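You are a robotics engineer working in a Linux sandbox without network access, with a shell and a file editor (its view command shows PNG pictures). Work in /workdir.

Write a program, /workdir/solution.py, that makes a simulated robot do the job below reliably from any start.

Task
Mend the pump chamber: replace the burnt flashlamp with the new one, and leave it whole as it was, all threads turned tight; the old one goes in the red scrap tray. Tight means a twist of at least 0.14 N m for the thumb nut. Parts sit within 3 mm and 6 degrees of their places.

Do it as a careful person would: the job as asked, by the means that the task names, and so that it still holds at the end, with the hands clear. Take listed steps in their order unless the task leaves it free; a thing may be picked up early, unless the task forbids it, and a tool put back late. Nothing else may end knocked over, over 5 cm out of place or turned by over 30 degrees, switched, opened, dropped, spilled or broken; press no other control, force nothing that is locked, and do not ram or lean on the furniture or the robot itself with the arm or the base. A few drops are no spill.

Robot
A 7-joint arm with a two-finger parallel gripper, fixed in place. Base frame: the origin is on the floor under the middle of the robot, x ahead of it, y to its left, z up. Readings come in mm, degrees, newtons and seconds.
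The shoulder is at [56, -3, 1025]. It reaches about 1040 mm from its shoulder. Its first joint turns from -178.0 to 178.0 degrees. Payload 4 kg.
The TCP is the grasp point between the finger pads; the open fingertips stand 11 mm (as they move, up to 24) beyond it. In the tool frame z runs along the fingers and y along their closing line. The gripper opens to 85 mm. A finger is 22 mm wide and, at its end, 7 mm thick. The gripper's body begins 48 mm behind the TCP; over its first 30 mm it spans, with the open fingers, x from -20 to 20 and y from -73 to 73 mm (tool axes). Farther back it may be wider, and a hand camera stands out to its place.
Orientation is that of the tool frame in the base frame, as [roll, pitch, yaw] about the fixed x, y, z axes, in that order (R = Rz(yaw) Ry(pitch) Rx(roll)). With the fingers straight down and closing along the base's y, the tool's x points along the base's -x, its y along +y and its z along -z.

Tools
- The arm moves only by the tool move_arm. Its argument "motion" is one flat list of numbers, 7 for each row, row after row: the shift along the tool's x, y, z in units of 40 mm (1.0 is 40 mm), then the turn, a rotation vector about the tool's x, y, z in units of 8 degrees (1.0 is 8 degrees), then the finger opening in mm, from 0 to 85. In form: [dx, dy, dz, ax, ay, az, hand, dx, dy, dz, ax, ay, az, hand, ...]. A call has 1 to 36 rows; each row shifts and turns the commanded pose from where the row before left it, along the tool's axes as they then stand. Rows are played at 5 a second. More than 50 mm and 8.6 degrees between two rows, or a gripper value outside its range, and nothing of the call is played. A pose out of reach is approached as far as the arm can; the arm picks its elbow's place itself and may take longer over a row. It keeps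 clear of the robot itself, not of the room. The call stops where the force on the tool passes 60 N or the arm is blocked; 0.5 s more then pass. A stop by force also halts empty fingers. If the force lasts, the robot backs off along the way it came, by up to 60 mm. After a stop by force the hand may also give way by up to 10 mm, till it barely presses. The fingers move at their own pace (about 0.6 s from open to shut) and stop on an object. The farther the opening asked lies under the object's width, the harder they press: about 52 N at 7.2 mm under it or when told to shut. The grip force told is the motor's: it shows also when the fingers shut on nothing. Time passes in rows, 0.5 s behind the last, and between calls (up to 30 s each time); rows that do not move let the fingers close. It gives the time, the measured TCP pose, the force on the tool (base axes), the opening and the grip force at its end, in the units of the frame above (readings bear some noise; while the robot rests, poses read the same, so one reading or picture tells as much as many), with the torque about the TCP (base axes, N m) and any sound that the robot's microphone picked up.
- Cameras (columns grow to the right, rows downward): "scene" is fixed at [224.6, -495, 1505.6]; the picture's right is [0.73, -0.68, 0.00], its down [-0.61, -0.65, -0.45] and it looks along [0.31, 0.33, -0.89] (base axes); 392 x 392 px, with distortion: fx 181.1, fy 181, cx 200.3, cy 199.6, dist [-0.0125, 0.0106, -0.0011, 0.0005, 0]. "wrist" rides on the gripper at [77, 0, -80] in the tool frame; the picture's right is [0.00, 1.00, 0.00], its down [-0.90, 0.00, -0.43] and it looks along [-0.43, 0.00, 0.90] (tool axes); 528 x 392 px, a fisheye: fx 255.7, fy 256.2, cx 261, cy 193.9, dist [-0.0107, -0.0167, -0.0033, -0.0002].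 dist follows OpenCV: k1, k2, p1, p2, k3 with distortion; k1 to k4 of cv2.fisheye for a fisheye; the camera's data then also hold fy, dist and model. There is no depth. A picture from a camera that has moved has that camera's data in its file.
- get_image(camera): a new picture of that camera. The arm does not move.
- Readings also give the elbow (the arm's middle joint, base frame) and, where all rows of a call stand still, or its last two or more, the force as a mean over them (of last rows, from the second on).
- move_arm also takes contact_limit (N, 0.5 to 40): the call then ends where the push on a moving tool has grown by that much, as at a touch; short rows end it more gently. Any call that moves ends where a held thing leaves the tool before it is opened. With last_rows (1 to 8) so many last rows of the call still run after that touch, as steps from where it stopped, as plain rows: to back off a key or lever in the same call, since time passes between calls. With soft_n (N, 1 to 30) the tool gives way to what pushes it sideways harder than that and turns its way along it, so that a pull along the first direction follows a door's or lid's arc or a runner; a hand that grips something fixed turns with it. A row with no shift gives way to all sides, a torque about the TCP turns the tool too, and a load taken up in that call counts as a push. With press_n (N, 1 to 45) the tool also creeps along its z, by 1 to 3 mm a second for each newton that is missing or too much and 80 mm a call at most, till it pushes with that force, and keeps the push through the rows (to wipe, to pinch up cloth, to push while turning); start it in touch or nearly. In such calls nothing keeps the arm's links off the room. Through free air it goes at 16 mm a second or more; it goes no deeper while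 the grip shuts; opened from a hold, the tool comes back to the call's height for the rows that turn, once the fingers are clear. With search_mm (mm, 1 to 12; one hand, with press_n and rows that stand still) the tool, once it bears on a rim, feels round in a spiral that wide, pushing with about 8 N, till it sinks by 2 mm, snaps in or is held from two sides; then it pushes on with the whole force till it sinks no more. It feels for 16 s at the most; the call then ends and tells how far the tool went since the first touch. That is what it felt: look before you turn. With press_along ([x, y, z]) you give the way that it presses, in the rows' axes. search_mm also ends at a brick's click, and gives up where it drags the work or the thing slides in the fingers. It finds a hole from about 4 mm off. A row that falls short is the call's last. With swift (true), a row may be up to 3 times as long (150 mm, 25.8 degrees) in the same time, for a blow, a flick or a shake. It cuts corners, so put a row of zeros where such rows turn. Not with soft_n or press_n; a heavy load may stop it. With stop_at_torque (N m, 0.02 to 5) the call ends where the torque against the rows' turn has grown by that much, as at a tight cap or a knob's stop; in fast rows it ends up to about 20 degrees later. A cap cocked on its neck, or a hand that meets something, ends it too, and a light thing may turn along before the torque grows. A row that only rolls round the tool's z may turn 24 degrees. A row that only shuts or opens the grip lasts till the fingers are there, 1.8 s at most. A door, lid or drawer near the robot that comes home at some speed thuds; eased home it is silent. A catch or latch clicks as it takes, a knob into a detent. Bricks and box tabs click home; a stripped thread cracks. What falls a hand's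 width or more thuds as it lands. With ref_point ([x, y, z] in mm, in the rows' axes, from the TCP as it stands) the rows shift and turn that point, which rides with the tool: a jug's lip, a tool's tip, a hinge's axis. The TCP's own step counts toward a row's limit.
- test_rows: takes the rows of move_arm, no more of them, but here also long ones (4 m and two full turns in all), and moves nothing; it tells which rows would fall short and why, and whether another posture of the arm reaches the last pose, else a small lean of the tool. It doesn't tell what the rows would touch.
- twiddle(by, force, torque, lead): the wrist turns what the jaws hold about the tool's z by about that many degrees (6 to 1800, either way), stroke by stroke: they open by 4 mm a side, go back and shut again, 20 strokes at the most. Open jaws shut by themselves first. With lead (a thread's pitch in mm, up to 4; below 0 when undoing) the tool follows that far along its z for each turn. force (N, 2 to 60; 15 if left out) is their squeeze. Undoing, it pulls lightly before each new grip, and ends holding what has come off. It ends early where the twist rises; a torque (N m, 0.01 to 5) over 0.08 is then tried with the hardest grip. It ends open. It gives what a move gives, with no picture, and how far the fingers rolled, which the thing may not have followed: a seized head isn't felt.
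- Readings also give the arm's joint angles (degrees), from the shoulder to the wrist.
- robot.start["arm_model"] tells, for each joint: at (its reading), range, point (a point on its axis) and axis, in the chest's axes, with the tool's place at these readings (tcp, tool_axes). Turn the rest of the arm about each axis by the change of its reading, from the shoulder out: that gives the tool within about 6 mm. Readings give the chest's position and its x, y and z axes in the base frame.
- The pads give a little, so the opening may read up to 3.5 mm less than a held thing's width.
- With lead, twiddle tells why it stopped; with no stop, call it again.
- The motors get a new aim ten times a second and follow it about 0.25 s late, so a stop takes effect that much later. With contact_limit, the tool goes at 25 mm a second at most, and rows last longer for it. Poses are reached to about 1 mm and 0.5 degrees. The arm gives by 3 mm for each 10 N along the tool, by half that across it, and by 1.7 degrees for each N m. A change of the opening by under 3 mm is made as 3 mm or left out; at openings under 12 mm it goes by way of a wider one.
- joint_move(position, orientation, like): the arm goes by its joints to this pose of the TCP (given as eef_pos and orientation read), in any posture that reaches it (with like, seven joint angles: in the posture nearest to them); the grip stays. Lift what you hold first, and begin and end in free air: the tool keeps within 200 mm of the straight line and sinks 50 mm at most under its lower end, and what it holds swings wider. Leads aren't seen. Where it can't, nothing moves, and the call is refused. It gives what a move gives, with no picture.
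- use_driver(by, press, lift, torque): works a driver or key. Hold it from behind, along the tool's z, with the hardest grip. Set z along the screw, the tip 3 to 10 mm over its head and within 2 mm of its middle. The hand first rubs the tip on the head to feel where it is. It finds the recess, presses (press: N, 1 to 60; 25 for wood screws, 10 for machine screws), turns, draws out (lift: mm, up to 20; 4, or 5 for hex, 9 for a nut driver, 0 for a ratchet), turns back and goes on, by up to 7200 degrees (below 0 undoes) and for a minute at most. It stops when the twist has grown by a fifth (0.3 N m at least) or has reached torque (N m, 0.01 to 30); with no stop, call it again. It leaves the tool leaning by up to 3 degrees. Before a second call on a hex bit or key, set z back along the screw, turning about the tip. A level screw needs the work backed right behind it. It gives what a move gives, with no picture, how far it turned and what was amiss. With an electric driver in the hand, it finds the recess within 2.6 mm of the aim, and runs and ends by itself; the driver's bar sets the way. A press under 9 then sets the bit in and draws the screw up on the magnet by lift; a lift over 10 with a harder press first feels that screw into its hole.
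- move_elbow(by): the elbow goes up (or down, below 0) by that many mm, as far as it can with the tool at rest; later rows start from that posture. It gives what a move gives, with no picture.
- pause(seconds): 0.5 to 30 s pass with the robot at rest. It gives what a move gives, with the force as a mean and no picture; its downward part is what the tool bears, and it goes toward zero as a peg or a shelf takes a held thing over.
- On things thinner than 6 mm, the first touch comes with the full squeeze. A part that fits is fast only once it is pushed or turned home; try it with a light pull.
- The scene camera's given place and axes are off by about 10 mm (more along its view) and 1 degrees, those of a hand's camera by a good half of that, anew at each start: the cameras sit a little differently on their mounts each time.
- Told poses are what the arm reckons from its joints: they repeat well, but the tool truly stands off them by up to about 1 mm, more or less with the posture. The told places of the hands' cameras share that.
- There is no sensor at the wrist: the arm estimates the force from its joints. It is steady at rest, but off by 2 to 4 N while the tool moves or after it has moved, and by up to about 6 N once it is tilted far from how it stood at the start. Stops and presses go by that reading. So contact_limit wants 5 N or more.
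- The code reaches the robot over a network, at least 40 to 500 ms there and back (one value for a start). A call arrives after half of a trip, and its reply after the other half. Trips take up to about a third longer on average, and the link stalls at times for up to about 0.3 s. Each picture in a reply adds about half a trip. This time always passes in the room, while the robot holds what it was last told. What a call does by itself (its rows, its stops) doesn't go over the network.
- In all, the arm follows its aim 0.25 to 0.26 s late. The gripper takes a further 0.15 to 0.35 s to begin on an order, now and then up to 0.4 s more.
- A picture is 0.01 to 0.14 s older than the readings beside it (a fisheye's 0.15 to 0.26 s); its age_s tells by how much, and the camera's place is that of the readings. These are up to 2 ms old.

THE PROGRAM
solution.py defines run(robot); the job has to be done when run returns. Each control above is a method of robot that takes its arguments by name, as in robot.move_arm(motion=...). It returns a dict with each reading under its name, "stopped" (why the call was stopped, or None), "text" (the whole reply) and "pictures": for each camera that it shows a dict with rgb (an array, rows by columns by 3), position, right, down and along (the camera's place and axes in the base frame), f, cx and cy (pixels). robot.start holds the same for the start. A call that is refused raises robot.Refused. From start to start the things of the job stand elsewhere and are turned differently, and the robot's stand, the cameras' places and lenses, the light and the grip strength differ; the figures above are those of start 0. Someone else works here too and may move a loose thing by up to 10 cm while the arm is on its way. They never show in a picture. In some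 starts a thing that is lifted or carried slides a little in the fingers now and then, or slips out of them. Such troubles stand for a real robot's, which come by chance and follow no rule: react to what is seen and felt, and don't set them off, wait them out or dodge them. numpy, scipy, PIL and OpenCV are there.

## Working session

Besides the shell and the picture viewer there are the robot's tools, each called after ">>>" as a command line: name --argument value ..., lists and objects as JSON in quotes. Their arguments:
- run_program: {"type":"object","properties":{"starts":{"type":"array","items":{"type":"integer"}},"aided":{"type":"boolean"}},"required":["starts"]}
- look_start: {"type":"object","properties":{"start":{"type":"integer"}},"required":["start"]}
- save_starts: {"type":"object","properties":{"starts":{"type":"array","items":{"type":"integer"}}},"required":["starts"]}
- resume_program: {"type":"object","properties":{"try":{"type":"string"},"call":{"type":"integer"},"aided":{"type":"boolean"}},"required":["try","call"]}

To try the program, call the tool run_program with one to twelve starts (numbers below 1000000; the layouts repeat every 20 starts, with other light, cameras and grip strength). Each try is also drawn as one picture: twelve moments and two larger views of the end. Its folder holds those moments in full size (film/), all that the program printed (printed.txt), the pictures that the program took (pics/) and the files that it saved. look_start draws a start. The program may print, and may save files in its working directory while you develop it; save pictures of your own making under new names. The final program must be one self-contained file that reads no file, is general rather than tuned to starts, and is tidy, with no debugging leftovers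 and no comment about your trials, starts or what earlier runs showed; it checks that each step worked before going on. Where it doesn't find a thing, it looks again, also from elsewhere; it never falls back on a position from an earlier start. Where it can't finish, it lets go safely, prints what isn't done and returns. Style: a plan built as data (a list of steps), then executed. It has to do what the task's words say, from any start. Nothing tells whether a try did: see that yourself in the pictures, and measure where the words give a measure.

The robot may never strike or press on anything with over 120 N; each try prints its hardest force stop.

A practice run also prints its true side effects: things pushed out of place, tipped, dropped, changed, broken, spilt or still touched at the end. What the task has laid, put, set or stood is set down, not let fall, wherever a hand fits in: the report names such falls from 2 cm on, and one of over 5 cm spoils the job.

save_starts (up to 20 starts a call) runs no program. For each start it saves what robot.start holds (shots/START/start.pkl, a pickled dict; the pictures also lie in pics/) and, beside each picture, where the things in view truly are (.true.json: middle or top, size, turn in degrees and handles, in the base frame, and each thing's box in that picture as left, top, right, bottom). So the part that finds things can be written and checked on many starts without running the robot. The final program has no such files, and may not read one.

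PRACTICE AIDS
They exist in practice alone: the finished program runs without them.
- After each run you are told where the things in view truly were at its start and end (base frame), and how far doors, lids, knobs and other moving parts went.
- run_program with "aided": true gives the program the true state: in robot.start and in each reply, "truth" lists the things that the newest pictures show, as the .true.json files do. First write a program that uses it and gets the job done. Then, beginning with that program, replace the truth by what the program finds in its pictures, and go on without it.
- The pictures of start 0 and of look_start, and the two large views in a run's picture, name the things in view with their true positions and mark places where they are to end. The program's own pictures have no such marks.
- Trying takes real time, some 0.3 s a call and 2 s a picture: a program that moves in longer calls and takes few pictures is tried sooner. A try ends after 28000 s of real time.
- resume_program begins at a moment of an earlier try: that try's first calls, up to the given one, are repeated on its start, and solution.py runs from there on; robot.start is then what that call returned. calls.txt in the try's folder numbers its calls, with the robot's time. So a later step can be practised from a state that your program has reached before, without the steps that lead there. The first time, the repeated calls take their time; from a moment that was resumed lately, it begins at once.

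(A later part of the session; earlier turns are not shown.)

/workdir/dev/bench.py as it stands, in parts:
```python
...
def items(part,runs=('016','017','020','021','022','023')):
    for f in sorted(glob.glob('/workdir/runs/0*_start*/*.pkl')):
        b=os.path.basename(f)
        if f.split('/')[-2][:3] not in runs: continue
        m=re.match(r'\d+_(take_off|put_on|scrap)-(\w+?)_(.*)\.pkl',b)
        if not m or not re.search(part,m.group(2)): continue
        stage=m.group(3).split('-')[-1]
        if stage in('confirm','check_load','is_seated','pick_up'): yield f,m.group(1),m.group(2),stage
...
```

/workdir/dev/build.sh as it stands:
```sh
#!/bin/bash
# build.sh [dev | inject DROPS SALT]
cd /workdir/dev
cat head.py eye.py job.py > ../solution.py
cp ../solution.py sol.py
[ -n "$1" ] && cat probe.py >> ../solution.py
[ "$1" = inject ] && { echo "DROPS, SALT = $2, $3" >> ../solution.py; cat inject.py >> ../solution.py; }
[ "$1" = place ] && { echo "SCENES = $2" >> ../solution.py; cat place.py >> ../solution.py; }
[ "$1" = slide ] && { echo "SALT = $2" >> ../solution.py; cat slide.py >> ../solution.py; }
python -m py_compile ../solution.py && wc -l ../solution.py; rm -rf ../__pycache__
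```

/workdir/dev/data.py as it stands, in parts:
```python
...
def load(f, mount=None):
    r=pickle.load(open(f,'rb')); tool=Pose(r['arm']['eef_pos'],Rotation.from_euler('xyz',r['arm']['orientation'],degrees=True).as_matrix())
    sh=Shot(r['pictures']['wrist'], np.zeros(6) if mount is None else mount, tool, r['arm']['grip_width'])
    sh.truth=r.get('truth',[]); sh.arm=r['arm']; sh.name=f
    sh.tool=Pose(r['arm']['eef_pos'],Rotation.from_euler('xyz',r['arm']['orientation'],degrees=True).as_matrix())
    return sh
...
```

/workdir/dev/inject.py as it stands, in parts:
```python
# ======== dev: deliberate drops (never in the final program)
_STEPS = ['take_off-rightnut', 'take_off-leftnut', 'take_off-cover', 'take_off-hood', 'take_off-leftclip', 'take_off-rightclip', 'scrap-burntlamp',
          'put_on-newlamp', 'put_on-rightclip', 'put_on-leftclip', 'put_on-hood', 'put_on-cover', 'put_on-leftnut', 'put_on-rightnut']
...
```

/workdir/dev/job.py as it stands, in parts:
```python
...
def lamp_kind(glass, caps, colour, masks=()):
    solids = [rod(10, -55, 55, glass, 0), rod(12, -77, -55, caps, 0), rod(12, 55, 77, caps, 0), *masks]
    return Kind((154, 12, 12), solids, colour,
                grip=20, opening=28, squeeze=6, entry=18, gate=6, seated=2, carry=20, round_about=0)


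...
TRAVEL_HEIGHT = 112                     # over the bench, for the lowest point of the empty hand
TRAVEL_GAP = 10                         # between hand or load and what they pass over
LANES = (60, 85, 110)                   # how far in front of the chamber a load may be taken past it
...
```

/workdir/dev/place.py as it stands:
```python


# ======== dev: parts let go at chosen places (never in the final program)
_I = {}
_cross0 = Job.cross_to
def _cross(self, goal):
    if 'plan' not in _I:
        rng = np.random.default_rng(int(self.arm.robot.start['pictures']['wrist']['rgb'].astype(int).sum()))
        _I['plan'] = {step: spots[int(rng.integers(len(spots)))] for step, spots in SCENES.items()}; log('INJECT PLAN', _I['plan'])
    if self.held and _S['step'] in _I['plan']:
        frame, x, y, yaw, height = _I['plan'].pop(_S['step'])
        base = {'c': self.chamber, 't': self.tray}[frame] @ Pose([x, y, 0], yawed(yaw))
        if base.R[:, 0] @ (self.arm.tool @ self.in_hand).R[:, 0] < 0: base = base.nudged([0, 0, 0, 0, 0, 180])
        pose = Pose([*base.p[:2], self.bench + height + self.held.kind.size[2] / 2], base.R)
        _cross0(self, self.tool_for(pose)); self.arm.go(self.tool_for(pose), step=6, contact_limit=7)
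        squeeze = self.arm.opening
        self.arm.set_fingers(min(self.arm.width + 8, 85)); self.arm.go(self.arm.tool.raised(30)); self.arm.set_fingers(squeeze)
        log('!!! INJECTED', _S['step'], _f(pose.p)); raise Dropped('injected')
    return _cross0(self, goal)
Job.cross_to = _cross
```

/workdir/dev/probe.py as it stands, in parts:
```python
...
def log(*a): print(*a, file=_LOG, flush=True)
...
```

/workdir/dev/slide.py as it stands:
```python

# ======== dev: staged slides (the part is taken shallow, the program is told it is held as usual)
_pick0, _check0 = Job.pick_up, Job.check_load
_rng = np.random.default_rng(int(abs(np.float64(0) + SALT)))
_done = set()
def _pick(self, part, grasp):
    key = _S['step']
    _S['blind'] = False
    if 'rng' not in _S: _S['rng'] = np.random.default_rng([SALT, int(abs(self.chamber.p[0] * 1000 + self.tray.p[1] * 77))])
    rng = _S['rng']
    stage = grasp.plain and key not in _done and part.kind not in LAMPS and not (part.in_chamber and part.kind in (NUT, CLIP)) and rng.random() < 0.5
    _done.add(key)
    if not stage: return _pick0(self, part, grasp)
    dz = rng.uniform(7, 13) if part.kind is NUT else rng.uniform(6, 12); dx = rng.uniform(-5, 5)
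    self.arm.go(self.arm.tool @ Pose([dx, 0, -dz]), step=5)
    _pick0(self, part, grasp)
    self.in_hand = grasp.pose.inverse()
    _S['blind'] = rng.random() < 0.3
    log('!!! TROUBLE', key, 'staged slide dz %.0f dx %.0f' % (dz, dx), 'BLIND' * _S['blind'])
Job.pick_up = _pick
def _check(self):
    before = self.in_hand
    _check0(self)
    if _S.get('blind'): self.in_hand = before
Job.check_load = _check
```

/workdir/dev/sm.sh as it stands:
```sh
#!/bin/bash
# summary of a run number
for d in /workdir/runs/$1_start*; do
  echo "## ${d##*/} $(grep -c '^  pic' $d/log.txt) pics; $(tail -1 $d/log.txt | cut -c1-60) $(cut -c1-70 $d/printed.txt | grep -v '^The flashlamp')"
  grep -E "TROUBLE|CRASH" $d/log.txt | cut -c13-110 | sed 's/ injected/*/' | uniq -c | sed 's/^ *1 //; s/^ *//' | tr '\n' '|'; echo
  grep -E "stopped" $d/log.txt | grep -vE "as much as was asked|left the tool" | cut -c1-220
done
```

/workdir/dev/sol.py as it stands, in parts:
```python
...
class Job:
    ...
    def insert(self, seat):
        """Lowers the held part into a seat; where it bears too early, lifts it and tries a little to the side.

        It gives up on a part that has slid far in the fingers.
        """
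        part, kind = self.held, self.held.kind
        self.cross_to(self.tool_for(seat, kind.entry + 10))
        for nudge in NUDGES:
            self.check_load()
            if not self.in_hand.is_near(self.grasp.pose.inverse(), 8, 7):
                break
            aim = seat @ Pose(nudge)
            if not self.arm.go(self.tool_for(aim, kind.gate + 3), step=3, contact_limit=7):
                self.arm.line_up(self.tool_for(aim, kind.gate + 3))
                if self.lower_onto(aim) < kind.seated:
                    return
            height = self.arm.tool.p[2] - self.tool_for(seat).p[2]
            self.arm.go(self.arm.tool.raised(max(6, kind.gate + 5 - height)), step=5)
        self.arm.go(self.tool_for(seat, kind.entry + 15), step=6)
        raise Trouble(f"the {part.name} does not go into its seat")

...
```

```bash
cd /workdir && dev/sm.sh 031 | sed 's/put_on-/+/g; s/take_off-/-/g; s/staged slide/SL/g; s/does not go into its seat/no-seat/g'; for s in 433 437; do awk '/STEP put_on-leftnut/{f=1} /STEP put_on-rightnut/{f=0} f' runs/031_start$s/log.txt | grep -E "truth \('thumb|turn_nut|TROUBLE" | cut -c1-250 | tail -9; done
```

```text
## 031_start430 176 pics; END 
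-hood SL dz 11 dx -4 BLIND|-hood something is in the way of the hood|+rightclip SL dz 10 dx 3 BLIND|+rightclip the right clip no-seat|+rightclip something is in the way of the right clip|+leftclip SL dz 11 dx -2 |+leftclip the left clip no-seat|
## 031_start431 168 pics; END 
+rightclip SL dz 9 dx 1 |+rightclip the right clip no-seat|+leftclip SL dz 12 dx 3 |+leftclip the left clip no-seat|+rightnut SL dz 11 dx -4 BLIND|+rightnut the right nut no-seat|+rightnut something is in the way of the right nut|
## 031_start432 151 pics; END 
-cover SL dz 8 dx 3 BLIND|-cover something is in the way of the cover|-hood SL dz 7 dx -1 |+rightclip SL dz 9 dx 4 |+rightclip the right clip no-seat|+cover SL dz 9 dx -5 |+cover the cover no-seat|
## 031_start433 191 pics; END 
-cover SL dz 10 dx -2 |+rightclip SL dz 7 dx -0 BLIND|+rightclip the right clip no-seat|+leftnut SL dz 10 dx 3 |+leftnut it slipped out of the fingers|+rightnut SL dz 11 dx -4 |+rightnut the right nut no-seat|
## 031_start434 138 pics; END 
-cover SL dz 7 dx -3 |-hood SL dz 7 dx -5 |+hood SL dz 8 dx -2 |+cover SL dz 10 dx -4 |+cover the cover no-seat|+rightnut SL dz 11 dx 0 |+rightnut the right nut no-seat|
## 031_start435 180 pics; END 
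-cover SL dz 6 dx -2 |+rightclip SL dz 6 dx 0 |+leftclip SL dz 10 dx 3 BLIND|+leftclip the left clip no-seat|+leftclip something is in the way of the left clip|+rightnut SL dz 13 dx 2 |+rightnut the right nut no-seat|
## 031_start436 193 pics; END 
-cover SL dz 9 dx 3 |-hood SL dz 11 dx 1 |+leftclip SL dz 9 dx 4 |+hood SL dz 6 dx -4 |+cover SL dz 8 dx 4 BLIND|+cover the cover no-seat|+cover something is in the way of the cover|+leftnut SL dz 7 dx -3 |+leftnut the left nut no-seat|+rightnut SL dz 9 dx -5 BLIND|+rightnut the right nut no-seat|+rightnut something is in the way of the right nut|
## 031_start437 153 pics; END 
-cover SL dz 7 dx -3 |-hood SL dz 10 dx -1 BLIND|-hood something is in the way of the hood|+hood SL dz 6 dx -1 |
        truth ('thumb nut', (434.0, -223.0, 911.0), -135.0, 0)
        truth ('thumb nut', (434.0, -223.0, 912.0), -135.0, 0)
        truth ('thumb nut', (560.0, -11.0, 1019.0), -135.0, 0)
    put_on.screw_down.turn_nut 1346.1 [560.2 -11.3 1004.8] [177.9 -0.7 159.9] F [1 3 0] w 32.1 0.0  ['fingers rolled: 830.0', 'strokes: 6']
    put_on.screw_down.turn_nut 1406.3 [559.9 -11.2 1002.7] [177.6 -0.6 158.8] F [1 1 0] w 32.1 0.1  ['fingers rolled: 720.0', 'strokes: 5']
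    put_on.screw_down.turn_nut 1467.6 [560.1 -11.2 1000.2] [178.1 -1.3 138.1] F [0 1 1] w 32.1 0.1  ['fingers rolled: 346.0', 'strokes: 8']
    put_on.screw_down.turn_nut 1505.5 [560.3 -11.6 999.4] [-179.4 2.3 -70.4] F [0 1 1] w 32.1 0.1 the twist at the wrist rose to the torque asked for ['fingers rolled: 250.0', 'strokes: 4']
    put_on.screw_down.turn_nut 1517.0 [560.5 -11.9 999.4] [-179.9 2.3 -73.5] F [1 1 -0] w 32.1 0.0 the twist at the wrist rose to the torque asked for ['fingers rolled: 1.0', 'strokes: 2']
        truth ('thumb nut', (560.0, -11.0, 984.0), -148.0, 0)
        truth ('thumb nut', (531.0, -124.0, 924.0), 46.0, 0)
        truth ('thumb nut', (533.0, -126.0, 911.0), 45.0, 0)
        truth ('thumb nut', (533.0, -126.0, 912.0), 45.0, 0)
        truth ('thumb nut', (660.0, 88.0, 1019.0), 45.0, 1)
    put_on.screw_down.turn_nut 1281.6 [659.9 88.9 1006.9] [-179.4 0.3 -160.4] F [0 -2 1] w 32.1 0.0  ['fingers rolled: 790.0', 'strokes: 5']
    put_on.screw_down.turn_nut 1354.2 [660.1 89.4 1005.2] [-179.5 -0.2 -161.1] F [-0 -1 -1] w 32.1 0.0  ['fingers rolled: 900.0', 'strokes: 6']
    put_on.screw_down.turn_nut 1406.6 [660.2 89.4 1002.6] [179.8 -0.3 -42.1] F [-0 -1 1] w 32.1 0.1 the twist at the wrist rose to the torque asked for ['fingers rolled: 476.0', 'strokes: 5']
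    put_on.screw_down.turn_nut 1418.7 [660.2 89.2 1002.1] [180.0 -0.3 -46.1] F [1 -1 0] w 32.1 0.1 the twist at the wrist rose to the torque asked for ['fingers rolled: 1.0', 'strokes: 2']
        truth ('thumb nut', (660.0, 89.0, 984.0), 33.0, 0)
```

```bash
cd /workdir && for s in 430 437; do echo "--- $s"; grep -nE "truth \('red scrap|=== STEP" runs/031_start$s/log.txt | cut -c1-110 | head -34; done
```

```text
--- 430
1:=== STEP measure_chamber
8:        truth ('red scrap tray', (432.0, -18.0, 905.0), -91.0, None)
63:=== STEP find_tray
71:=== STEP find_new_lamp-newlamp
84:=== STEP take_off-rightnut
118:=== STEP take_off-leftnut
151:=== STEP take_off-cover
183:=== STEP take_off-hood
229:=== STEP take_off-leftclip
258:=== STEP take_off-rightclip
288:=== STEP scrap-burntlamp
323:=== STEP put_on-newlamp
446:=== STEP put_on-rightclip
729:=== STEP put_on-leftclip
808:        truth ('red scrap tray', (431.0, -3.0, 905.0), -89.0, None)
864:=== STEP put_on-hood
901:=== STEP put_on-cover
942:=== STEP put_on-leftnut
983:=== STEP put_on-rightnut
1021:=== STEP check_scrap-burntlamp
1043:=== STEP withdraw
--- 437
1:=== STEP measure_chamber
8:        truth ('red scrap tray', (642.0, -286.0, 904.0), -109.0, None)
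63:=== STEP find_tray
71:=== STEP find_new_lamp-newlamp
84:=== STEP take_off-rightnut
117:=== STEP take_off-leftnut
151:=== STEP take_off-cover
189:=== STEP take_off-hood
221:        truth ('red scrap tray', (656.0, -298.0, 904.0), -100.0, None)
232:=== STEP take_off-leftclip
262:=== STEP take_off-rightclip
331:=== STEP scrap-burntlamp
381:=== STEP put_on-newlamp
424:=== STEP put_on-rightclip
466:=== STEP put_on-leftclip
509:=== STEP put_on-hood
545:=== STEP put_on-cover
577:=== STEP put_on-leftnut
798:=== STEP put_on-rightnut
836:=== STEP check_scrap-burntlamp
854:=== STEP withdraw
```

```bash
cd /workdir && sed -n 208,231p runs/031_start437/log.txt | cut -c1-165; echo; sed -n 778,812p runs/031_start430/log.txt | cut -c1-165
```

```text
!!! TROUBLE take_off-hood staged slide dz 10 dx -1 BLIND
    take_off.set_aside.set_down.cross_to 582.8 [578.4 2.7 981.3] [179.8 -0.4 -90.0] F [-0 -1 -1] w 40.0 42.7  
  pic 044_take_off-hood_take_off-set_aside-set_down-check_load
        truth ('reflector hood', (578.0, 3.0, 947.0), -90.0, 1)
  fit set_down.check_load.seen.fit share 0.88 step [-0.7 0.1 -10.6 -0.0 0.5 0.0] at [578.2 1.8 947.7] yaw 90.0 
    take_off.set_aside.set_down.go 585.8 [578.9 3.5 955.0] [-179.8 0.1 -90.1] F [-0 -1 2] w 40.0 42.5 stopped in row 8: the force on the tool changed by as much as w
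    take_off.set_aside.set_down.go 587.1 [578.6 3.5 966.4] [-179.9 0.0 -90.1] F [-1 -1 -1] w 40.0 43.1  
!!! TROUBLE take_off-hood something is in the way of the hood
    take_off.set_aside.set_down.cross_to 588.3 [578.9 3.5 981.3] [-179.9 0.0 -90.1] F [0 -0 -1] w 40.0 42.1  
    take_off.set_aside.set_down.cross_to 595.9 [519.8 -420.7 974.7] [-179.9 0.0 -90.1] F [2 -0 -1] w 40.0 41.9  
  pic 045_take_off-hood_take_off-set_aside-set_down-check_load
        truth ('reflector hood', (520.0, -421.0, 941.0), -90.0, 1)
        truth ('thumb nut', (589.0, -170.0, 910.0), 89.0, 0)
        truth ('red scrap tray', (656.0, -298.0, 904.0), -100.0, None)
        truth ('scrap tray', (656.0, -298.0, 911.0), -100.0, 0)
  fit set_down.check_load.seen.fit share 0.82 step [-0.9 -0.2 -10.2 -0.0 -0.5 0.0] at [520.1 -421.6 941.5] yaw 89.9 
    take_off.set_aside.set_down.go 597.9 [522.2 -419.7 963.8] [-179.9 0.0 -90.0] F [1 -2 0] w 40.0 42.4  
    set_aside.set_down.lower_onto.sink 600.2 [522.3 -419.9 954.0] [-180.0 -0.5 -90.1] F [0 -2 1] w 40.0 42.2 stopped in row 8: the force on the tool changed by as mu
  TOUCH take_off-hood h 10.7 off aim [-0.3 -0.9] off seat -
    set_aside.set_down.let_go.set_fingers 601.5 [522.4 -420.1 954.0] [180.0 0.2 -90.1] F [0 -2 1] w 52.4 0.0  
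    set_aside.set_down.let_go.go 603.2 [522.4 -420.0 991.3] [180.0 0.2 -90.1] F [-1 -2 0] w 52.4 0.0  
  pic 046_take_off-hood_take_off-set_aside-confirm
        truth ('reflector hood', (522.0, -420.0, 920.0), -90.0, 0)
  fit take_off.set_aside.confirm.fit share 1.00 step [-1.2 -0.1 0.2 -0.0 0.0 0.2] at [522.4 -421.3 920.5] yaw 90.1 

  fit find_loose.identify.weigh.fit share 0.19 step [-0.5 0.2 0.1 -0.0 -0.0 -15.7] at [488.0 -154.0 914.7] yaw 138.0 
  fit find_loose.identify.weigh.fit share 0.36 step [5.8 -0.0 -5.4 0.5 -4.0 3.3] at [487.6 -148.0 921.0] yaw -128.0 
  fit find_loose.identify.weigh.fit share 0.26 step [0.2 1.0 2.2 8.5 0.0 -0.0] at [486.6 -150.2 909.7] yaw 51.8 
  fit find_loose.identify.weigh.fit share 0.60 step [0.2 1.1 1.0 -2.5 1.0 -1.4] at [486.6 -153.2 914.1] yaw 89.9 
  fit find_loose.identify.weigh.fit share 0.58 step [-0.5 0.9 -0.2 -0.0 1.0 -0.0] at [486.8 -153.7 915.7] yaw 88.8 
  fit find_loose.identify.weigh.fit share 0.16 step [-0.1 -0.2 11.6 0.8 -2.1 26.8] at [487.8 -153.5 903.6] yaw 154.0 
  fit find_loose.identify.weigh.fit share 0.17 step [-0.5 -0.4 -0.0 -0.0 0.0 16.0] at [488.1 -154.1 914.6] yaw 138.0 
    fetch.reach_for.travel.cross_to 1043.0 [487.7 -153.5 1036.5] [-179.8 0.0 -89.0] F [-0 -0 1] w 85.0 0.0  
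    fetch.reach_for.travel.set_fingers 1044.5 [487.7 -153.6 1036.6] [-179.8 0.0 -89.3] F [0 1 1] w 44.4 0.1  
    fetch.reach_for.travel.go 1045.7 [487.2 -153.2 999.6] [179.7 0.3 -89.3] F [-0 1 2] w 44.4 0.1  
  pic 129_put_on-leftclip_reach_for-approach-there-confirm
  fit approach.there.confirm.fit share 1.00 step [0.4 -0.1 0.0 -0.0 -0.0 -1.0] at [487.8 -152.9 914.6] yaw 89.8 
    fetch.reach_for.approach.go 1048.4 [487.8 -153.5 963.9] [179.8 -0.4 -89.8] F [-0 1 2] w 44.4 0.1  
  pic 130_put_on-leftclip_reach_for-approach-there-confirm
  fit approach.there.confirm.fit share 1.00 step [0.1 -0.1 -0.1 0.0 0.0 0.1] at [487.9 -152.8 914.5] yaw 89.9 
    fetch.reach_for.approach.go 1050.8 [488.2 -152.8 935.9] [-179.9 0.0 -90.3] F [0 -0 1] w 44.4 0.0  
  pic 131_put_on-leftclip_fetch-reach_for-approach-confirm
  fit reach_for.approach.confirm.fit share 0.93 step [0.2 -0.1 0.1 -0.0 -0.0 -0.1] at [487.9 -152.6 914.6] yaw 89.8 
    put_on.fetch.reach_for.go 1052.5 [487.9 -151.4 947.0] [-179.9 0.0 -90.3] F [1 0 -2] w 44.4 0.0  
    fetch.reach_for.pick_up.set_fingers 1053.9 [487.8 -151.4 947.0] [-179.9 0.0 -90.3] F [0 0 -1] w 31.8 46.3  
  pic 132_put_on-leftclip_put_on-fetch-reach_for-pick_up
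        truth ('contact clip', (488.0, -153.0, 915.0), -90.0, 0)
  fit fetch.reach_for.pick_up.fit share 0.96 step [-0.3 0.6 -0.1 -0.0 -0.0 -0.0] at [487.3 -152.8 914.6] yaw 89.7 
    fetch.reach_for.pick_up.go 1055.4 [487.5 -151.2 956.8] [-179.9 0.0 -90.3] F [1 1 -0] w 31.8 47.0  
!!! TROUBLE put_on-leftclip staged slide dz 11 dx -2 
    put_on.insert.cross_to 1056.5 [487.7 -151.1 965.1] [-179.9 0.0 -90.3] F [1 1 0] w 31.8 47.1  
    put_on.insert.cross_to 1061.5 [559.6 54.4 1005.2] [-179.9 0.0 -90.3] F [-1 0 1] w 31.8 46.9  
  pic 133_put_on-leftclip_put_on-insert-check_load
        truth ('contact clip', (560.0, 53.0, 974.0), -90.0, 0)
        truth ('burnt flashlamp', (431.0, -4.0, 911.0), -89.0, 1)
        truth ('red scrap tray', (431.0, -3.0, 905.0), -89.0, None)
        truth ('scrap tray', (431.0, -3.0, 912.0), -89.0, 0)
  fit insert.check_load.seen.fit share 0.90 step [-0.9 0.4 -11.5 0.0 0.2 0.0] at [559.3 53.5 972.7] yaw 89.7 
    put_on.insert.go 1063.2 [559.0 56.1 1021.9] [-179.9 0.0 -89.7] F [0 2 1] w 31.8 46.5  
!!! TROUBLE put_on-leftclip the left clip does not go into its seat
```

```bash
cd /workdir && python - <<'E'
p='dev/job.py'; s=open(p).read()
def rep(a,b):
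    global s
    assert s.count(a)==1,a
    s=s.replace(a,b)
rep("TRAVEL_GAP = 10                         # between hand or load and what they pass over",
    "TRAVEL_GAP = 15                         # between hand or load and what they pass over; a load may slide this far")
rep("seated=2, carry=20,","seated=2, carry=15,")
open(p,'w').write(s)
E
dev/build.sh dev; cp dev/job.py dev/job_v7.py; cp dev/eye.py dev/eye_v7.py; awk 'length>120' dev/job.py
```

```text
1785 ../solution.py
```

>>> run_program --starts '[440,441,442,443,444,445,446,447,448,449,450,451]' --aided true

```text
start 440: the program ran to its end; ended at 1372 s after 381 calls; force stops 0; side effects: none; picture: runs/032_start440/film.png
truly, at the start (base frame, mm): new flashlamp middle [416.0, -298.0, 926.0], turned -89.0 degrees; chamber cover middle [560.0, -10.0, 950.0], turned -90.0 degrees; thumb nut middle [560.0, -109.0, 984.0], turned -90.0 degrees; red scrap tray top [541.0, -299.0, 904.0], turned -69.0 degrees; lamp rest middle [416.0, -298.0, 914.0], turned -89.0 degrees; scrap tray middle [541.0, -299.0, 911.0], turned -69.0 degrees; long steel post middle [670.0, -190.0, 952.0], turned -90.0 degrees; laser safety glasses middle [722.0, -30.0, 925.0], turned -80.0 degrees
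truly, at the end (base frame, mm): chamber cover middle [560.0, -10.0, 950.0], turned -90.0 degrees; thumb nut middle [560.0, 89.0, 984.0], turned 76.0 degrees; thumb nut middle [560.0, -109.0, 984.0], turned 75.0 degrees; burnt flashlamp middle [541.0, -298.0, 910.0], turned -68.0 degrees; red scrap tray top [541.0, -299.0, 904.0], turned -69.0 degrees; lamp rest middle [416.0, -298.0, 914.0], turned -88.0 degrees; laser safety glasses middle [722.0, -30.0, 925.0], turned -80.0 degrees; long steel post middle [670.0, -190.0, 952.0], turned -90.0 degrees; scrap tray middle [541.0, -299.0, 911.0], turned -69.0 degrees
truly, parts that move: laser power knob turns from 0 (shut) to 270 (open) degrees: 135 at the start, 135 to 135 on the way, 135 at the end; laser switch turns from 0 (shut) to 90 (open) degrees: 0 at the start, 0 to 0 on the way, 0 at the end; filter wheel turns from 0 (shut) to 270 (open) degrees: 0 at the start, 0 to 0 on the way, 0 at the end; post holder thumbscrew turns from 0 (shut) to 360 (open) degrees: 0 at the start, 0 to 0 on the way, 0 at the end
The flashlamp is replaced, the chamber is whole and the burnt lamp lies in the scrap tray.

start 441: the program ran to its end; ended at 1305 s after 378 calls; force stops 0; side effects: none; picture: runs/032_start441/film.png
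truly, at the start (base frame, mm): new flashlamp middle [469.0, -378.0, 926.0], turned -104.0 degrees; chamber cover middle [610.0, -60.0, 950.0], turned -90.0 degrees; thumb nut middle [610.0, 39.0, 984.0], turned -90.0 degrees; thumb nut middle [610.0, -159.0, 984.0], turned -90.0 degrees; red scrap tray top [608.0, -372.0, 904.0], turned -76.0 degrees; laser safety glasses middle [772.0, -80.0, 925.0], turned -80.0 degrees; long steel post middle [720.0, -240.0, 952.0], turned -90.0 degrees; lamp rest middle [469.0, -378.0, 914.0], turned -104.0 degrees
truly, at the end (base frame, mm): chamber cover middle [611.0, -60.0, 950.0], turned -90.0 degrees; thumb nut middle [610.0, 39.0, 984.0], turned 81.0 degrees; thumb nut middle [610.0, -159.0, 984.0], turned 68.0 degrees; burnt flashlamp middle [608.0, -372.0, 910.0], turned -76.0 degrees; red scrap tray top [608.0, -372.0, 904.0], turned -76.0 degrees; laser safety glasses middle [772.0, -80.0, 925.0], turned -80.0 degrees; lamp rest middle [467.0, -378.0, 914.0], turned -104.0 degrees; long steel post middle [720.0, -240.0, 952.0], turned -90.0 degrees
truly, parts that move: laser power knob turns from 0 (shut) to 270 (open) degrees: 135 at the start, 135 to 135 on the way, 135 at the end; laser switch turns from 0 (shut) to 90 (open) degrees: 0 at the start, 0 to 0 on the way, 0 at the end; post holder thumbscrew turns from 0 (shut) to 360 (open) degrees: 0 at the start, 0 to 0 on the way, 0 at the end
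The flashlamp is replaced, the chamber is whole and the burnt lamp lies in the scrap tray.

start 442: the program ran to its end; ended at 1523 s after 390 calls; force stops 0; side effects: none; picture: runs/032_start442/film.png
truly, at the start (base frame, mm): new flashlamp middle [603.0, -370.0, 926.0], turned -115.0 degrees; chamber cover middle [610.0, -110.0, 950.0], turned -90.0 degrees; thumb nut middle [610.0, -11.0, 984.0], turned -90.0 degrees; thumb nut middle [610.0, -209.0, 984.0], turned -90.0 degrees; red scrap tray top [502.0, -106.0, 905.0], turned 73.0 degrees; scrap tray middle [502.0, -106.0, 912.0], turned 73.0 degrees; laser safety glasses middle [772.0, -130.0, 925.0], turned -80.0 degrees
truly, at the end (base frame, mm): chamber cover middle [610.0, -110.0, 950.0], turned -90.0 degrees; thumb nut middle [610.0, -11.0, 984.0], turned 79.0 degrees; thumb nut middle [610.0, -209.0, 984.0], turned 68.0 degrees; burnt flashlamp middle [503.0, -106.0, 911.0], turned -107.0 degrees; red scrap tray top [502.0, -106.0, 905.0], turned 73.0 degrees; scrap tray middle [502.0, -106.0, 912.0], turned 73.0 degrees; laser safety glasses middle [772.0, -130.0, 925.0], turned -80.0 degrees; lamp rest middle [602.0, -369.0, 914.0], turned -115.0 degrees; long steel post middle [720.0, -290.0, 952.0], turned -90.0 degrees
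truly, parts that move: laser power knob turns from 0 (shut) to 270 (open) degrees: 135 at the start, 135 to 135 on the way, 135 at the end; laser switch turns from 0 (shut) to 90 (open) degrees: 0 at the start, 0 to 0 on the way, 0 at the end; filter wheel turns from 0 (shut) to 270 (open) degrees: 0 at the start, 0 to 0 on the way, 0 at the end; post holder thumbscrew turns from 0 (shut) to 360 (open) degrees: 0 at the start, 0 to 0 on the way, 0 at the end
The flashlamp is replaced, the chamber is whole and the burnt lamp lies in the scrap tray.

start 443: the program ran to its end; ended at 1474 s after 375 calls; force stops 0; side effects: none; picture: runs/032_start443/film.png
truly, at the start (base frame, mm): new flashlamp middle [341.0, -405.0, 926.0], turned -87.0 degrees; chamber cover middle [510.0, -110.0, 950.0], turned -90.0 degrees; thumb nut middle [510.0, -11.0, 984.0], turned -90.0 degrees; thumb nut middle [510.0, -209.0, 984.0], turned -90.0 degrees; red scrap tray top [501.0, -427.0, 904.0], turned -114.0 degrees; laser safety glasses middle [672.0, -130.0, 925.0], turned -80.0 degrees; long steel post middle [620.0, -290.0, 952.0], turned -90.0 degrees; lamp rest middle [341.0, -405.0, 914.0], turned -87.0 degrees
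truly, at the end (base frame, mm): chamber cover middle [511.0, -111.0, 950.0], turned -90.0 degrees; thumb nut middle [510.0, -11.0, 984.0], turned 68.0 degrees; thumb nut middle [510.0, -209.0, 984.0], turned 71.0 degrees; burnt flashlamp middle [502.0, -426.0, 910.0], turned -114.0 degrees; red scrap tray top [501.0, -427.0, 904.0], turned -114.0 degrees; laser safety glasses middle [672.0, -130.0, 925.0], turned -80.0 degrees; lamp rest middle [341.0, -405.0, 914.0], turned -87.0 degrees; long steel post middle [620.0, -290.0, 952.0], turned -90.0 degrees
truly, parts that move: laser power knob turns from 0 (shut) to 270 (open) degrees: 135 at the start, 135 to 135 on the way, 135 at the end; laser switch turns from 0 (shut) to 90 (open) degrees: 0 at the start, 0 to 0 on the way, 0 at the end; post holder thumbscrew turns from 0 (shut) to 360 (open) degrees: 0 at the start, 0 to 0 on the way, 0 at the end; filter wheel turns from 0 (shut) to 270 (open) degrees: 0 at the start, 0 to 0 on the way, 0 at the end
The flashlamp is replaced, the chamber is whole and the burnt lamp lies in the scrap tray.

start 444: the program ran to its end; ended at 1312 s after 383 calls; force stops 0; side effects: none; picture: runs/032_start444/film.png
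truly, at the start (base frame, mm): new flashlamp middle [473.0, -331.0, 926.0], turned -100.0 degrees; chamber cover middle [610.0, -10.0, 950.0], turned -90.0 degrees; thumb nut middle [610.0, 89.0, 984.0], turned -90.0 degrees; thumb nut middle [610.0, -109.0, 984.0], turned -90.0 degrees; red scrap tray top [632.0, -306.0, 904.0], turned -96.0 degrees; laser safety glasses middle [772.0, -30.0, 925.0], turned -80.0 degrees; lamp rest middle [473.0, -331.0, 914.0], turned -100.0 degrees
truly, at the end (base frame, mm): chamber cover middle [611.0, -10.0, 950.0], turned -90.0 degrees; thumb nut middle [610.0, 89.0, 984.0], turned 77.0 degrees; thumb nut middle [610.0, -109.0, 984.0], turned 60.0 degrees; burnt flashlamp middle [633.0, -306.0, 910.0], turned -95.0 degrees; red scrap tray top [632.0, -306.0, 904.0], turned -96.0 degrees; laser safety glasses middle [772.0, -30.0, 925.0], turned -80.0 degrees; lamp rest middle [473.0, -331.0, 914.0], turned -100.0 degrees; long steel post middle [720.0, -190.0, 952.0], turned -90.0 degrees
truly, parts that move: laser power knob turns from 0 (shut) to 270 (open) degrees: 135 at the start, 135 to 135 on the way, 135 at the end; laser switch turns from 0 (shut) to 90 (open) degrees: 0 at the start, 0 to 0 on the way, 0 at the end; post holder thumbscrew turns from 0 (shut) to 360 (open) degrees: 0 at the start, 0 to 0 on the way, 0 at the end
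The flashlamp is replaced, the chamber is whole and the burnt lamp lies in the scrap tray.

start 445: the program ran to its end; ended at 1349 s after 393 calls; force stops 0; side effects: none; picture: runs/032_start445/film.png
truly, at the start (base frame, mm): new flashlamp middle [549.0, -338.0, 926.0], turned -92.0 degrees; chamber cover middle [660.0, -60.0, 950.0], turned -90.0 degrees; thumb nut middle [660.0, 39.0, 984.0], turned -90.0 degrees; thumb nut middle [660.0, -159.0, 984.0], turned -90.0 degrees; red scrap tray top [682.0, -372.0, 904.0], turned -76.0 degrees
truly, at the end (base frame, mm): chamber cover middle [660.0, -60.0, 950.0], turned -90.0 degrees; thumb nut middle [660.0, 39.0, 984.0], turned 81.0 degrees; thumb nut middle [660.0, -159.0, 984.0], turned 70.0 degrees; burnt flashlamp middle [681.0, -372.0, 910.0], turned -76.0 degrees; red scrap tray top [682.0, -372.0, 904.0], turned -76.0 degrees; lamp rest middle [549.0, -338.0, 914.0], turned -92.0 degrees; laser safety glasses middle [822.0, -80.0, 925.0], turned -80.0 degrees; long steel post middle [770.0, -240.0, 952.0], turned -90.0 degrees
truly, parts that move: laser power knob turns from 0 (shut) to 270 (open) degrees: 135 at the start, 135 to 135 on the way, 135 at the end; laser switch turns from 0 (shut) to 90 (open) degrees: 0 at the start, 0 to 0 on the way, 0 at the end; post holder thumbscrew turns from 0 (shut) to 360 (open) degrees: 0 at the start, 0 to 0 on the way, 0 at the end; filter wheel turns from 0 (shut) to 270 (open) degrees: 0 at the start, 0 to 0 on the way, 0 at the end
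The flashlamp is replaced, the chamber is whole and the burnt lamp lies in the scrap tray.

start 446: the program ran to its end; ended at 1441 s after 380 calls; force stops 0; side effects: none; picture: runs/032_start446/film.png
truly, at the start (base frame, mm): new flashlamp middle [497.0, -334.0, 926.0], turned -88.0 degrees; chamber cover middle [660.0, -60.0, 950.0], turned -90.0 degrees; thumb nut middle [660.0, 39.0, 984.0], turned -90.0 degrees; red scrap tray top [655.0, -351.0, 904.0], turned -96.0 degrees
truly, at the end (base frame, mm): chamber cover middle [660.0, -60.0, 950.0], turned -90.0 degrees; thumb nut middle [660.0, 39.0, 984.0], turned 65.0 degrees; thumb nut middle [660.0, -159.0, 984.0], turned 66.0 degrees; burnt flashlamp middle [657.0, -350.0, 910.0], turned -96.0 degrees; red scrap tray top [655.0, -351.0, 904.0], turned -96.0 degrees; lamp rest middle [497.0, -334.0, 914.0], turned -88.0 degrees; laser safety glasses middle [822.0, -80.0, 925.0], turned -80.0 degrees; long steel post middle [770.0, -240.0, 952.0], turned -90.0 degrees; scrap tray middle [655.0, -351.0, 911.0], turned -96.0 degrees
truly, parts that move: laser power knob turns from 0 (shut) to 270 (open) degrees: 135 at the start, 135 to 135 on the way, 135 at the end; laser switch turns from 0 (shut) to 90 (open) degrees: 0 at the start, 0 to 0 on the way, 0 at the end; filter wheel turns from 0 (shut) to 270 (open) degrees: 0 at the start, 0 to 0 on the way, 0 at the end; post holder thumbscrew turns from 0 (shut) to 360 (open) degrees: 0 at the start, 0 to 0 on the way, 0 at the end; polariser lever turns from 0 (shut) to 90 (open) degrees: 0 at the start, 0 to 0 on the way, 0 at the end
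The flashlamp is replaced, the chamber is whole and the burnt lamp lies in the scrap tray.

start 447: the program ran to its end; ended at 1541 s after 437 calls; force stops 0; side effects: none; picture: runs/032_start447/film.png
truly, at the start (base frame, mm): new flashlamp middle [473.0, -345.0, 926.0], turned -82.0 degrees; chamber cover middle [610.0, -60.0, 950.0], turned -90.0 degrees; thumb nut middle [610.0, -159.0, 984.0], turned -90.0 degrees; red scrap tray top [646.0, -373.0, 904.0], turned -95.0 degrees; lamp rest middle [473.0, -345.0, 914.0], turned -82.0 degrees
truly, at the end (base frame, mm): chamber cover middle [610.0, -60.0, 950.0], turned -90.0 degrees; thumb nut middle [610.0, 39.0, 984.0], turned 81.0 degrees; thumb nut middle [610.0, -159.0, 984.0], turned 61.0 degrees; burnt flashlamp middle [649.0, -373.0, 910.0], turned -94.0 degrees; red scrap tray top [646.0, -373.0, 904.0], turned -95.0 degrees; lamp rest middle [473.0, -345.0, 914.0], turned -82.0 degrees; laser safety glasses middle [772.0, -80.0, 925.0], turned -80.0 degrees; long steel post middle [720.0, -240.0, 952.0], turned -90.0 degrees
truly, parts that move: laser power knob turns from 0 (shut) to 270 (open) degrees: 135 at the start, 135 to 135 on the way, 135 at the end; laser switch turns from 0 (shut) to 90 (open) degrees: 0 at the start, 0 to 0 on the way, 0 at the end; post holder thumbscrew turns from 0 (shut) to 360 (open) degrees: 0 at the start, 0 to 0 on the way, 0 at the end; filter wheel turns from 0 (shut) to 270 (open) degrees: 0 at the start, 0 to 0 on the way, 0 at the end
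The flashlamp is replaced, the chamber is whole and the burnt lamp lies in the scrap tray.

start 448: the program ran to its end; ended at 1390 s after 402 calls; force stops 0; side effects: none; picture: runs/032_start448/film.png
truly, at the start (base frame, mm): new flashlamp middle [403.0, -289.0, 926.0], turned -95.0 degrees; chamber cover middle [510.0, -10.0, 950.0], turned -90.0 degrees; thumb nut middle [510.0, 89.0, 984.0], turned -90.0 degrees; thumb nut middle [510.0, -109.0, 984.0], turned -90.0 degrees; red scrap tray top [531.0, -298.0, 904.0], turned -96.0 degrees; lamp rest middle [403.0, -289.0, 914.0], turned -95.0 degrees; scrap tray middle [531.0, -298.0, 911.0], turned -96.0 degrees; long steel post middle [620.0, -190.0, 952.0], turned -90.0 degrees
truly, at the end (base frame, mm): chamber cover middle [510.0, -10.0, 950.0], turned -90.0 degrees; thumb nut middle [510.0, 89.0, 984.0], turned 77.0 degrees; thumb nut middle [510.0, -109.0, 984.0], turned 71.0 degrees; burnt flashlamp middle [531.0, -297.0, 910.0], turned -95.0 degrees; red scrap tray top [531.0, -298.0, 904.0], turned -96.0 degrees; lamp rest middle [403.0, -289.0, 914.0], turned -95.0 degrees; laser safety glasses middle [672.0, -30.0, 925.0], turned -80.0 degrees; long steel post middle [620.0, -190.0, 952.0], turned -90.0 degrees; scrap tray middle [531.0, -298.0, 911.0], turned -96.0 degrees
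truly, parts that move: laser power knob turns from 0 (shut) to 270 (open) degrees: 135 at the start, 135 to 135 on the way, 135 at the end; laser switch turns from 0 (shut) to 90 (open) degrees: 0 at the start, 0 to 0 on the way, 0 at the end; post holder thumbscrew turns from 0 (shut) to 360 (open) degrees: 0 at the start, 0 to 0 on the way, 0 at the end
The flashlamp is replaced, the chamber is whole and the burnt lamp lies in the scrap tray.

start 449: the program ran to its end; ended at 1363 s after 403 calls; force stops 0; side effects: none; picture: runs/032_start449/film.png
truly, at the start (base frame, mm): new flashlamp middle [513.0, -391.0, 926.0], turned -102.0 degrees; chamber cover middle [660.0, -110.0, 950.0], turned -90.0 degrees; thumb nut middle [660.0, -209.0, 984.0], turned -90.0 degrees; red scrap tray top [687.0, -373.0, 904.0], turned -99.0 degrees; lamp rest middle [513.0, -391.0, 914.0], turned -102.0 degrees; scrap tray middle [687.0, -373.0, 911.0], turned -99.0 degrees
truly, at the end (base frame, mm): chamber cover middle [659.0, -110.0, 950.0], turned -90.0 degrees; thumb nut middle [660.0, -11.0, 984.0], turned 82.0 degrees; thumb nut middle [660.0, -209.0, 984.0], turned 70.0 degrees; burnt flashlamp middle [690.0, -375.0, 910.0], turned -99.0 degrees; red scrap tray top [687.0, -373.0, 904.0], turned -99.0 degrees; lamp rest middle [514.0, -392.0, 914.0], turned -102.0 degrees; laser safety glasses middle [822.0, -130.0, 925.0], turned -80.0 degrees; long steel post middle [770.0, -290.0, 952.0], turned -90.0 degrees; scrap tray middle [687.0, -373.0, 911.0], turned -99.0 degrees
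truly, parts that move: laser power knob turns from 0 (shut) to 270 (open) degrees: 135 at the start, 135 to 135 on the way, 135 at the end; laser switch turns from 0 (shut) to 90 (open) degrees: 0 at the start, 0 to 0 on the way, 0 at the end; filter wheel turns from 0 (shut) to 270 (open) degrees: 0 at the start, 0 to 0 on the way, 0 at the end; post holder thumbscrew turns from 0 (shut) to 360 (open) degrees: 0 at the start, 0 to 0 on the way, 0 at the end
The flashlamp is replaced, the chamber is whole and the burnt lamp lies in the scrap tray.

start 450: the program ran to its end; ended at 1443 s after 370 calls; force stops 0; side effects: none; picture: runs/032_start450/film.png
truly, at the start (base frame, mm): new flashlamp middle [484.0, -289.0, 926.0], turned -65.0 degrees; chamber cover middle [560.0, -10.0, 950.0], turned -90.0 degrees; thumb nut middle [560.0, 89.0, 984.0], turned -90.0 degrees; thumb nut middle [560.0, -109.0, 984.0], turned -90.0 degrees; red scrap tray top [432.0, -18.0, 905.0], turned -91.0 degrees; lamp rest middle [484.0, -289.0, 914.0], turned -65.0 degrees; scrap tray middle [432.0, -18.0, 912.0], turned -91.0 degrees; long steel post middle [670.0, -190.0, 952.0], turned -90.0 degrees
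truly, at the end (base frame, mm): chamber cover middle [561.0, -10.0, 950.0], turned -90.0 degrees; thumb nut middle [560.0, 89.0, 984.0], turned 80.0 degrees; thumb nut middle [560.0, -109.0, 984.0], turned 73.0 degrees; burnt flashlamp middle [432.0, -18.0, 911.0], turned -90.0 degrees; red scrap tray top [432.0, -18.0, 905.0], turned -91.0 degrees; scrap tray middle [432.0, -18.0, 912.0], turned -91.0 degrees; lamp rest middle [484.0, -289.0, 914.0], turned -65.0 degrees; laser safety glasses middle [722.0, -30.0, 925.0], turned -80.0 degrees; long steel post middle [670.0, -190.0, 952.0], turned -90.0 degrees
truly, parts that move: laser power knob turns from 0 (shut) to 270 (open) degrees: 135 at the start, 135 to 135 on the way, 135 at the end; laser switch turns from 0 (shut) to 90 (open) degrees: 0 at the start, 0 to 0 on the way, 0 at the end; filter wheel turns from 0 (shut) to 270 (open) degrees: 0 at the start, 0 to 0 on the way, 0 at the end; post holder thumbscrew turns from 0 (shut) to 360 (open) degrees: 0 at the start, 0 to 0 on the way, 0 at the end
The flashlamp is replaced, the chamber is whole and the burnt lamp lies in the scrap tray.

start 451: the program ran to its end; ended at 1351 s after 376 calls; force stops 0; side effects: none; picture: runs/032_start451/film.png
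truly, at the start (base frame, mm): new flashlamp middle [536.0, -306.0, 926.0], turned -107.0 degrees; chamber cover middle [660.0, -10.0, 950.0], turned -90.0 degrees; thumb nut middle [660.0, 89.0, 984.0], turned -90.0 degrees; thumb nut middle [660.0, -109.0, 984.0], turned -90.0 degrees; red scrap tray top [685.0, -301.0, 904.0], turned -87.0 degrees; lamp rest middle [536.0, -306.0, 914.0], turned -107.0 degrees; scrap tray middle [685.0, -301.0, 911.0], turned -87.0 degrees; long steel post middle [770.0, -190.0, 952.0], turned -90.0 degrees
truly, at the end (base frame, mm): chamber cover middle [659.0, -10.0, 950.0], turned -90.0 degrees; thumb nut middle [660.0, 89.0, 984.0], turned 79.0 degrees; thumb nut middle [660.0, -109.0, 984.0], turned 70.0 degrees; burnt flashlamp middle [688.0, -301.0, 910.0], turned -87.0 degrees; red scrap tray top [685.0, -301.0, 904.0], turned -87.0 degrees; lamp rest middle [536.0, -306.0, 914.0], turned -107.0 degrees; laser safety glasses middle [822.0, -30.0, 925.0], turned -80.0 degrees; long steel post middle [770.0, -190.0, 952.0], turned -90.0 degrees; scrap tray middle [685.0, -301.0, 911.0], turned -87.0 degrees
truly, parts that move: laser power knob turns from 0 (shut) to 270 (open) degrees: 135 at the start, 135 to 135 on the way, 135 at the end; laser switch turns from 0 (shut) to 90 (open) degrees: 0 at the start, 0 to 0 on the way, 0 at the end; filter wheel turns from 0 (shut) to 270 (open) degrees: 0 at the start, 0 to 0 on the way, 0 at the end; post holder thumbscrew turns from 0 (shut) to 360 (open) degrees: 0 at the start, 0 to 0 on the way, 0 at the end
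The flashlamp is replaced, the chamber is whole and the burnt lamp lies in the scrap tray.
```

```bash
cd /workdir && dev/sm.sh 032 | grep -v '^$' | cut -c1-200; cat > dev/ver.py <<'E'
# last true pose of each inner part against its first one, and how far each nut was turned past its first touch
import sys,glob,re,ast,numpy as np
for d in sorted(sum([glob.glob(f'/workdir/runs/{n}_start*') for n in sys.argv[1:]],[])):
    T=[]; step=''; ins={}
    for l in open(d+'/log.txt'):
        if l.startswith('=== STEP'): step=l[9:].strip()
        if l.strip().startswith('truth'): T.append((step,)+ast.literal_eval(l.strip()[6:]))
    c=np.array([t for t in T if t[1]=='chamber cover'][0][2]); out=[]
    for name,seats in (('new flashlamp',[(0,0,0)]),('contact clip',[(0,65,4),(0,-65,4)]),('reflector hood',[(0,0,-4)]),('chamber cover',[(0,0,0)]),('thumb nut',[(0,99,34),(0,-99,34)])):
        for s in seats:
            near=[t for t in T if t[1]==name and t[0].startswith(('put_on','check')) and np.linalg.norm((np.array(t[2])-c-s)[:2])<20]
            t=near[-1]; e=np.array(t[2])-c-s
            if name=='thumb nut':
                held=[u for u in near if u[2][2]>c[2]+45]
                out.append('nut %.1f d%+.0f'%(np.linalg.norm(e),(t[3]-held[-1][3]+180)%360-180))
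            else: out.append('%s %.1f/%.0f'%(name.split()[-1][-5:],np.linalg.norm(e),max(abs((t[3]+180)%180-90),t[4] or 0)))
    print(d[-3:],' '.join(out))
E
python dev/ver.py 030 031 032
```

```text
## 032_start440 122 pics; END 
## 032_start441 123 pics; END 
## 032_start442 123 pics; END 
## 032_start443 122 pics; END 
## 032_start444 122 pics; END 
## 032_start445 124 pics; END 
## 032_start446 122 pics; END 
## 032_start447 140 pics; END 
## 032_start448 124 pics; END 
## 032_start449 131 pics; END 
take_off-cover it slipped out of the fingers|
## 032_start450 122 pics; END 
## 032_start451 122 pics; END 
403 hlamp 1.0/0 clip 1.0/0 clip 1.0/0 hood 1.0/0 cover 82.0/0 nut 0.0 d-10 nut 0.0 d-22
412 hlamp 1.4/0 clip 1.0/0 clip 1.0/0 hood 52.0/1 cover 81.0/0 nut 0.0 d-10 nut 0.0 d-21
413 hlamp 1.0/0 clip 1.0/0 clip 1.0/0 hood 1.0/0 cover 81.0/0 nut 0.0 d-14 nut 0.0 d-24
414 hlamp 0.0/0 clip 1.0/0 clip 1.0/0 hood 52.0/0 cover 1.4/0 nut 0.0 d-15 nut 0.0 d-20
415 hlamp 0.0/0 clip 1.0/0 clip 1.0/0 hood 51.0/0 cover 81.0/0 nut 0.0 d-12 nut 0.0 d-21
416 hlamp 1.0/0 clip 1.0/0 clip 0.0/1 hood 52.0/0 cover 82.0/0 nut 0.0 d-14 nut 0.0 d-23
417 hlamp 1.4/0 clip 1.4/0 clip 1.4/0 hood 1.0/0 cover 1.0/0 nut 0.0 d-7 nut 0.0 d-35
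418 hlamp 0.0/0 clip 1.0/0 clip 1.0/0 hood 51.0/0 cover 83.0/0 nut 0.0 d-14 nut 0.0 d-26
419 hlamp 1.0/0 clip 1.0/0 clip 1.0/0 hood 52.0/0 cover 81.0/0 nut 0.0 d-13 nut 0.0 d-22
420 hlamp 0.0/0 clip 1.0/0 clip 1.0/0 hood 1.0/0 cover 1.0/0 nut 0.0 d-18 nut 0.0 d-23
421 hlamp 1.0/0 clip 1.0/0 clip 1.0/0 hood 11.0/1 cover 1.0/0 nut 0.0 d-11 nut 0.0 d-21
422 hlamp 0.0/0 clip 1.0/0 clip 1.0/0 hood 51.0/0 cover 81.0/0 nut 0.0 d-11 nut 0.0 d-20
430 hlamp 1.0/0 clip 1.0/0 clip 1.0/0 hood 51.0/1 cover 1.0/0 nut 0.0 d-12 nut 0.0 d-19
431 hlamp 0.0/0 clip 1.0/0 clip 1.0/0 hood 51.0/0 cover 82.0/0 nut 0.0 d-11 nut 0.0 d-21
432 hlamp 0.0/0 clip 1.0/0 clip 1.0/0 hood 53.0/1 cover 1.4/0 nut 0.0 d-12 nut 0.0 d-23
433 hlamp 0.0/0 clip 1.4/0 clip 1.0/0 hood 1.0/0 cover 81.0/0 nut 0.0 d-13 nut 0.0 d-23
434 hlamp 0.0/0 clip 1.0/0 clip 1.0/0 hood 44.1/0 cover 82.0/0 nut 0.0 d-12 nut 0.0 d-21
435 hlamp 1.4/0 clip 1.0/0 clip 1.0/0 hood 11.0/0 cover 83.0/0 nut 0.0 d-15 nut 0.0 d-26
436 hlamp 0.0/0 clip 1.0/0 clip 1.0/0 hood 45.2/0 cover 83.0/1 nut 0.0 d-10 nut 0.0 d-20
437 hlamp 1.0/0 clip 1.0/0 clip 1.0/0 hood 1.0/0 cover 82.0/0 nut 0.0 d-12 nut 0.0 d-21
440 hlamp 0.0/0 clip 1.0/0 clip 1.0/0 hood 57.0/0 cover 86.0/0 nut 0.0 d-12 nut 0.0 d-15
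441 hlamp 0.0/0 clip 1.0/0 clip 1.0/0 hood 11.0/0 cover 1.0/0 nut 0.0 d-11 nut 0.0 d-21
442 hlamp 0.0/0 clip 1.0/0 clip 1.0/0 hood 55.0/0 cover 87.0/0 nut 0.0 d-11 nut 0.0 d-22
443 hlamp 0.0/0 clip 1.0/0 clip 1.0/0 hood 56.0/0 cover 1.4/0 nut 0.0 d-18 nut 0.0 d-20
444 hlamp 0.0/0 clip 1.0/0 clip 1.0/0 hood 57.0/0 cover 1.0/0 nut 0.0 d-13 nut 0.0 d-29
445 hlamp 0.0/0 clip 1.4/0 clip 1.0/0 hood 1.0/0 cover 86.0/0 nut 0.0 d-12 nut 0.0 d-21
446 hlamp 0.0/0 clip 1.0/0 clip 1.0/0 hood 57.0/0 cover 87.0/0 nut 0.0 d-16 nut 0.0 d-21
447 hlamp 1.0/0 clip 0.0/1 clip 1.0/0 hood 57.0/0 cover 87.0/0 nut 0.0 d-9 nut 0.0 d-27
448 hlamp 1.0/0 clip 1.0/0 clip 1.0/0 hood 56.0/0 cover 86.0/0 nut 0.0 d-14 nut 0.0 d-18
449 hlamp 0.0/0 clip 1.0/0 clip 1.0/0 hood 1.0/0 cover 86.0/0 nut 0.0 d-8 nut 0.0 d-19
450 hlamp 1.0/0 clip 1.0/0 clip 1.0/0 hood 56.0/1 cover 1.0/0 nut 0.0 d-10 nut 0.0 d-17
451 hlamp 0.0/0 clip 1.0/0 clip 1.0/0 hood 1.0/0 cover 1.0/0 nut 0.0 d-11 nut 0.0 d-21
```

```bash
cd /workdir && cat > dev/ver2.py <<'E'
# worst true offset (mm, degrees) of each part in the last picture that shows it, from the pictures' own truth
import sys,glob,pickle,numpy as np
worst={}
for d in sorted(sum([glob.glob(f'/workdir/runs/{n}_start*') for n in sys.argv[1:]],[])):
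    last={}; c=None
    for f in sorted(glob.glob(d+'/[0-9]*.pkl')):
        if c is not None and 'put_on' not in f and 'check_scrap' not in f: continue
        for t in pickle.load(open(f,'rb')).get('truth',[]):
            if 'centre' not in t: continue
            if c is None and t['name']=='chamber cover': c=np.array(t['centre'])
            if c is None: continue
            e=np.array(t['centre'])-c
            if abs(e[0])<20 and abs(e[1])<120: last[t['name'],int(np.sign(round(e[1]/40)))]=e,t.get('yaw'),t.get('tilt') or 0
    for k,s in {('new flashlamp',0):(0,0,0),('contact clip',1):(0,65,4),('contact clip',-1):(0,-65,4),('reflector hood',0):(0,0,-4),('chamber cover',0):(0,0,0),('thumb nut',1):(0,99,34),('thumb nut',-1):(0,-99,34)}.items():
        e,yaw,tilt=last[k]; a=max(tilt,0 if 'nut' in k[0] else abs((yaw+180)%180-90))
        w=worst.setdefault(k,[0,0]); w[0]=max(w[0],np.linalg.norm(e-s)); w[1]=max(w[1],a)
        if np.linalg.norm(e-s)>2.5 or a>3: print(d,k,e,yaw,tilt)
print({k:(round(float(v[0]),1),v[1]) for k,v in worst.items()})
E
python dev/ver2.py 030 031 032
```

```text
{('new flashlamp', 0): (1.4, 0), ('contact clip', 1): (0.0, 1.0), ('contact clip', -1): (0.0, 1.0), ('reflector hood', 0): (1.0, 0), ('chamber cover', 0): (1.4, 0), ('thumb nut', 1): (0.0, 0), ('thumb nut', -1): (0.0, 0)}
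```

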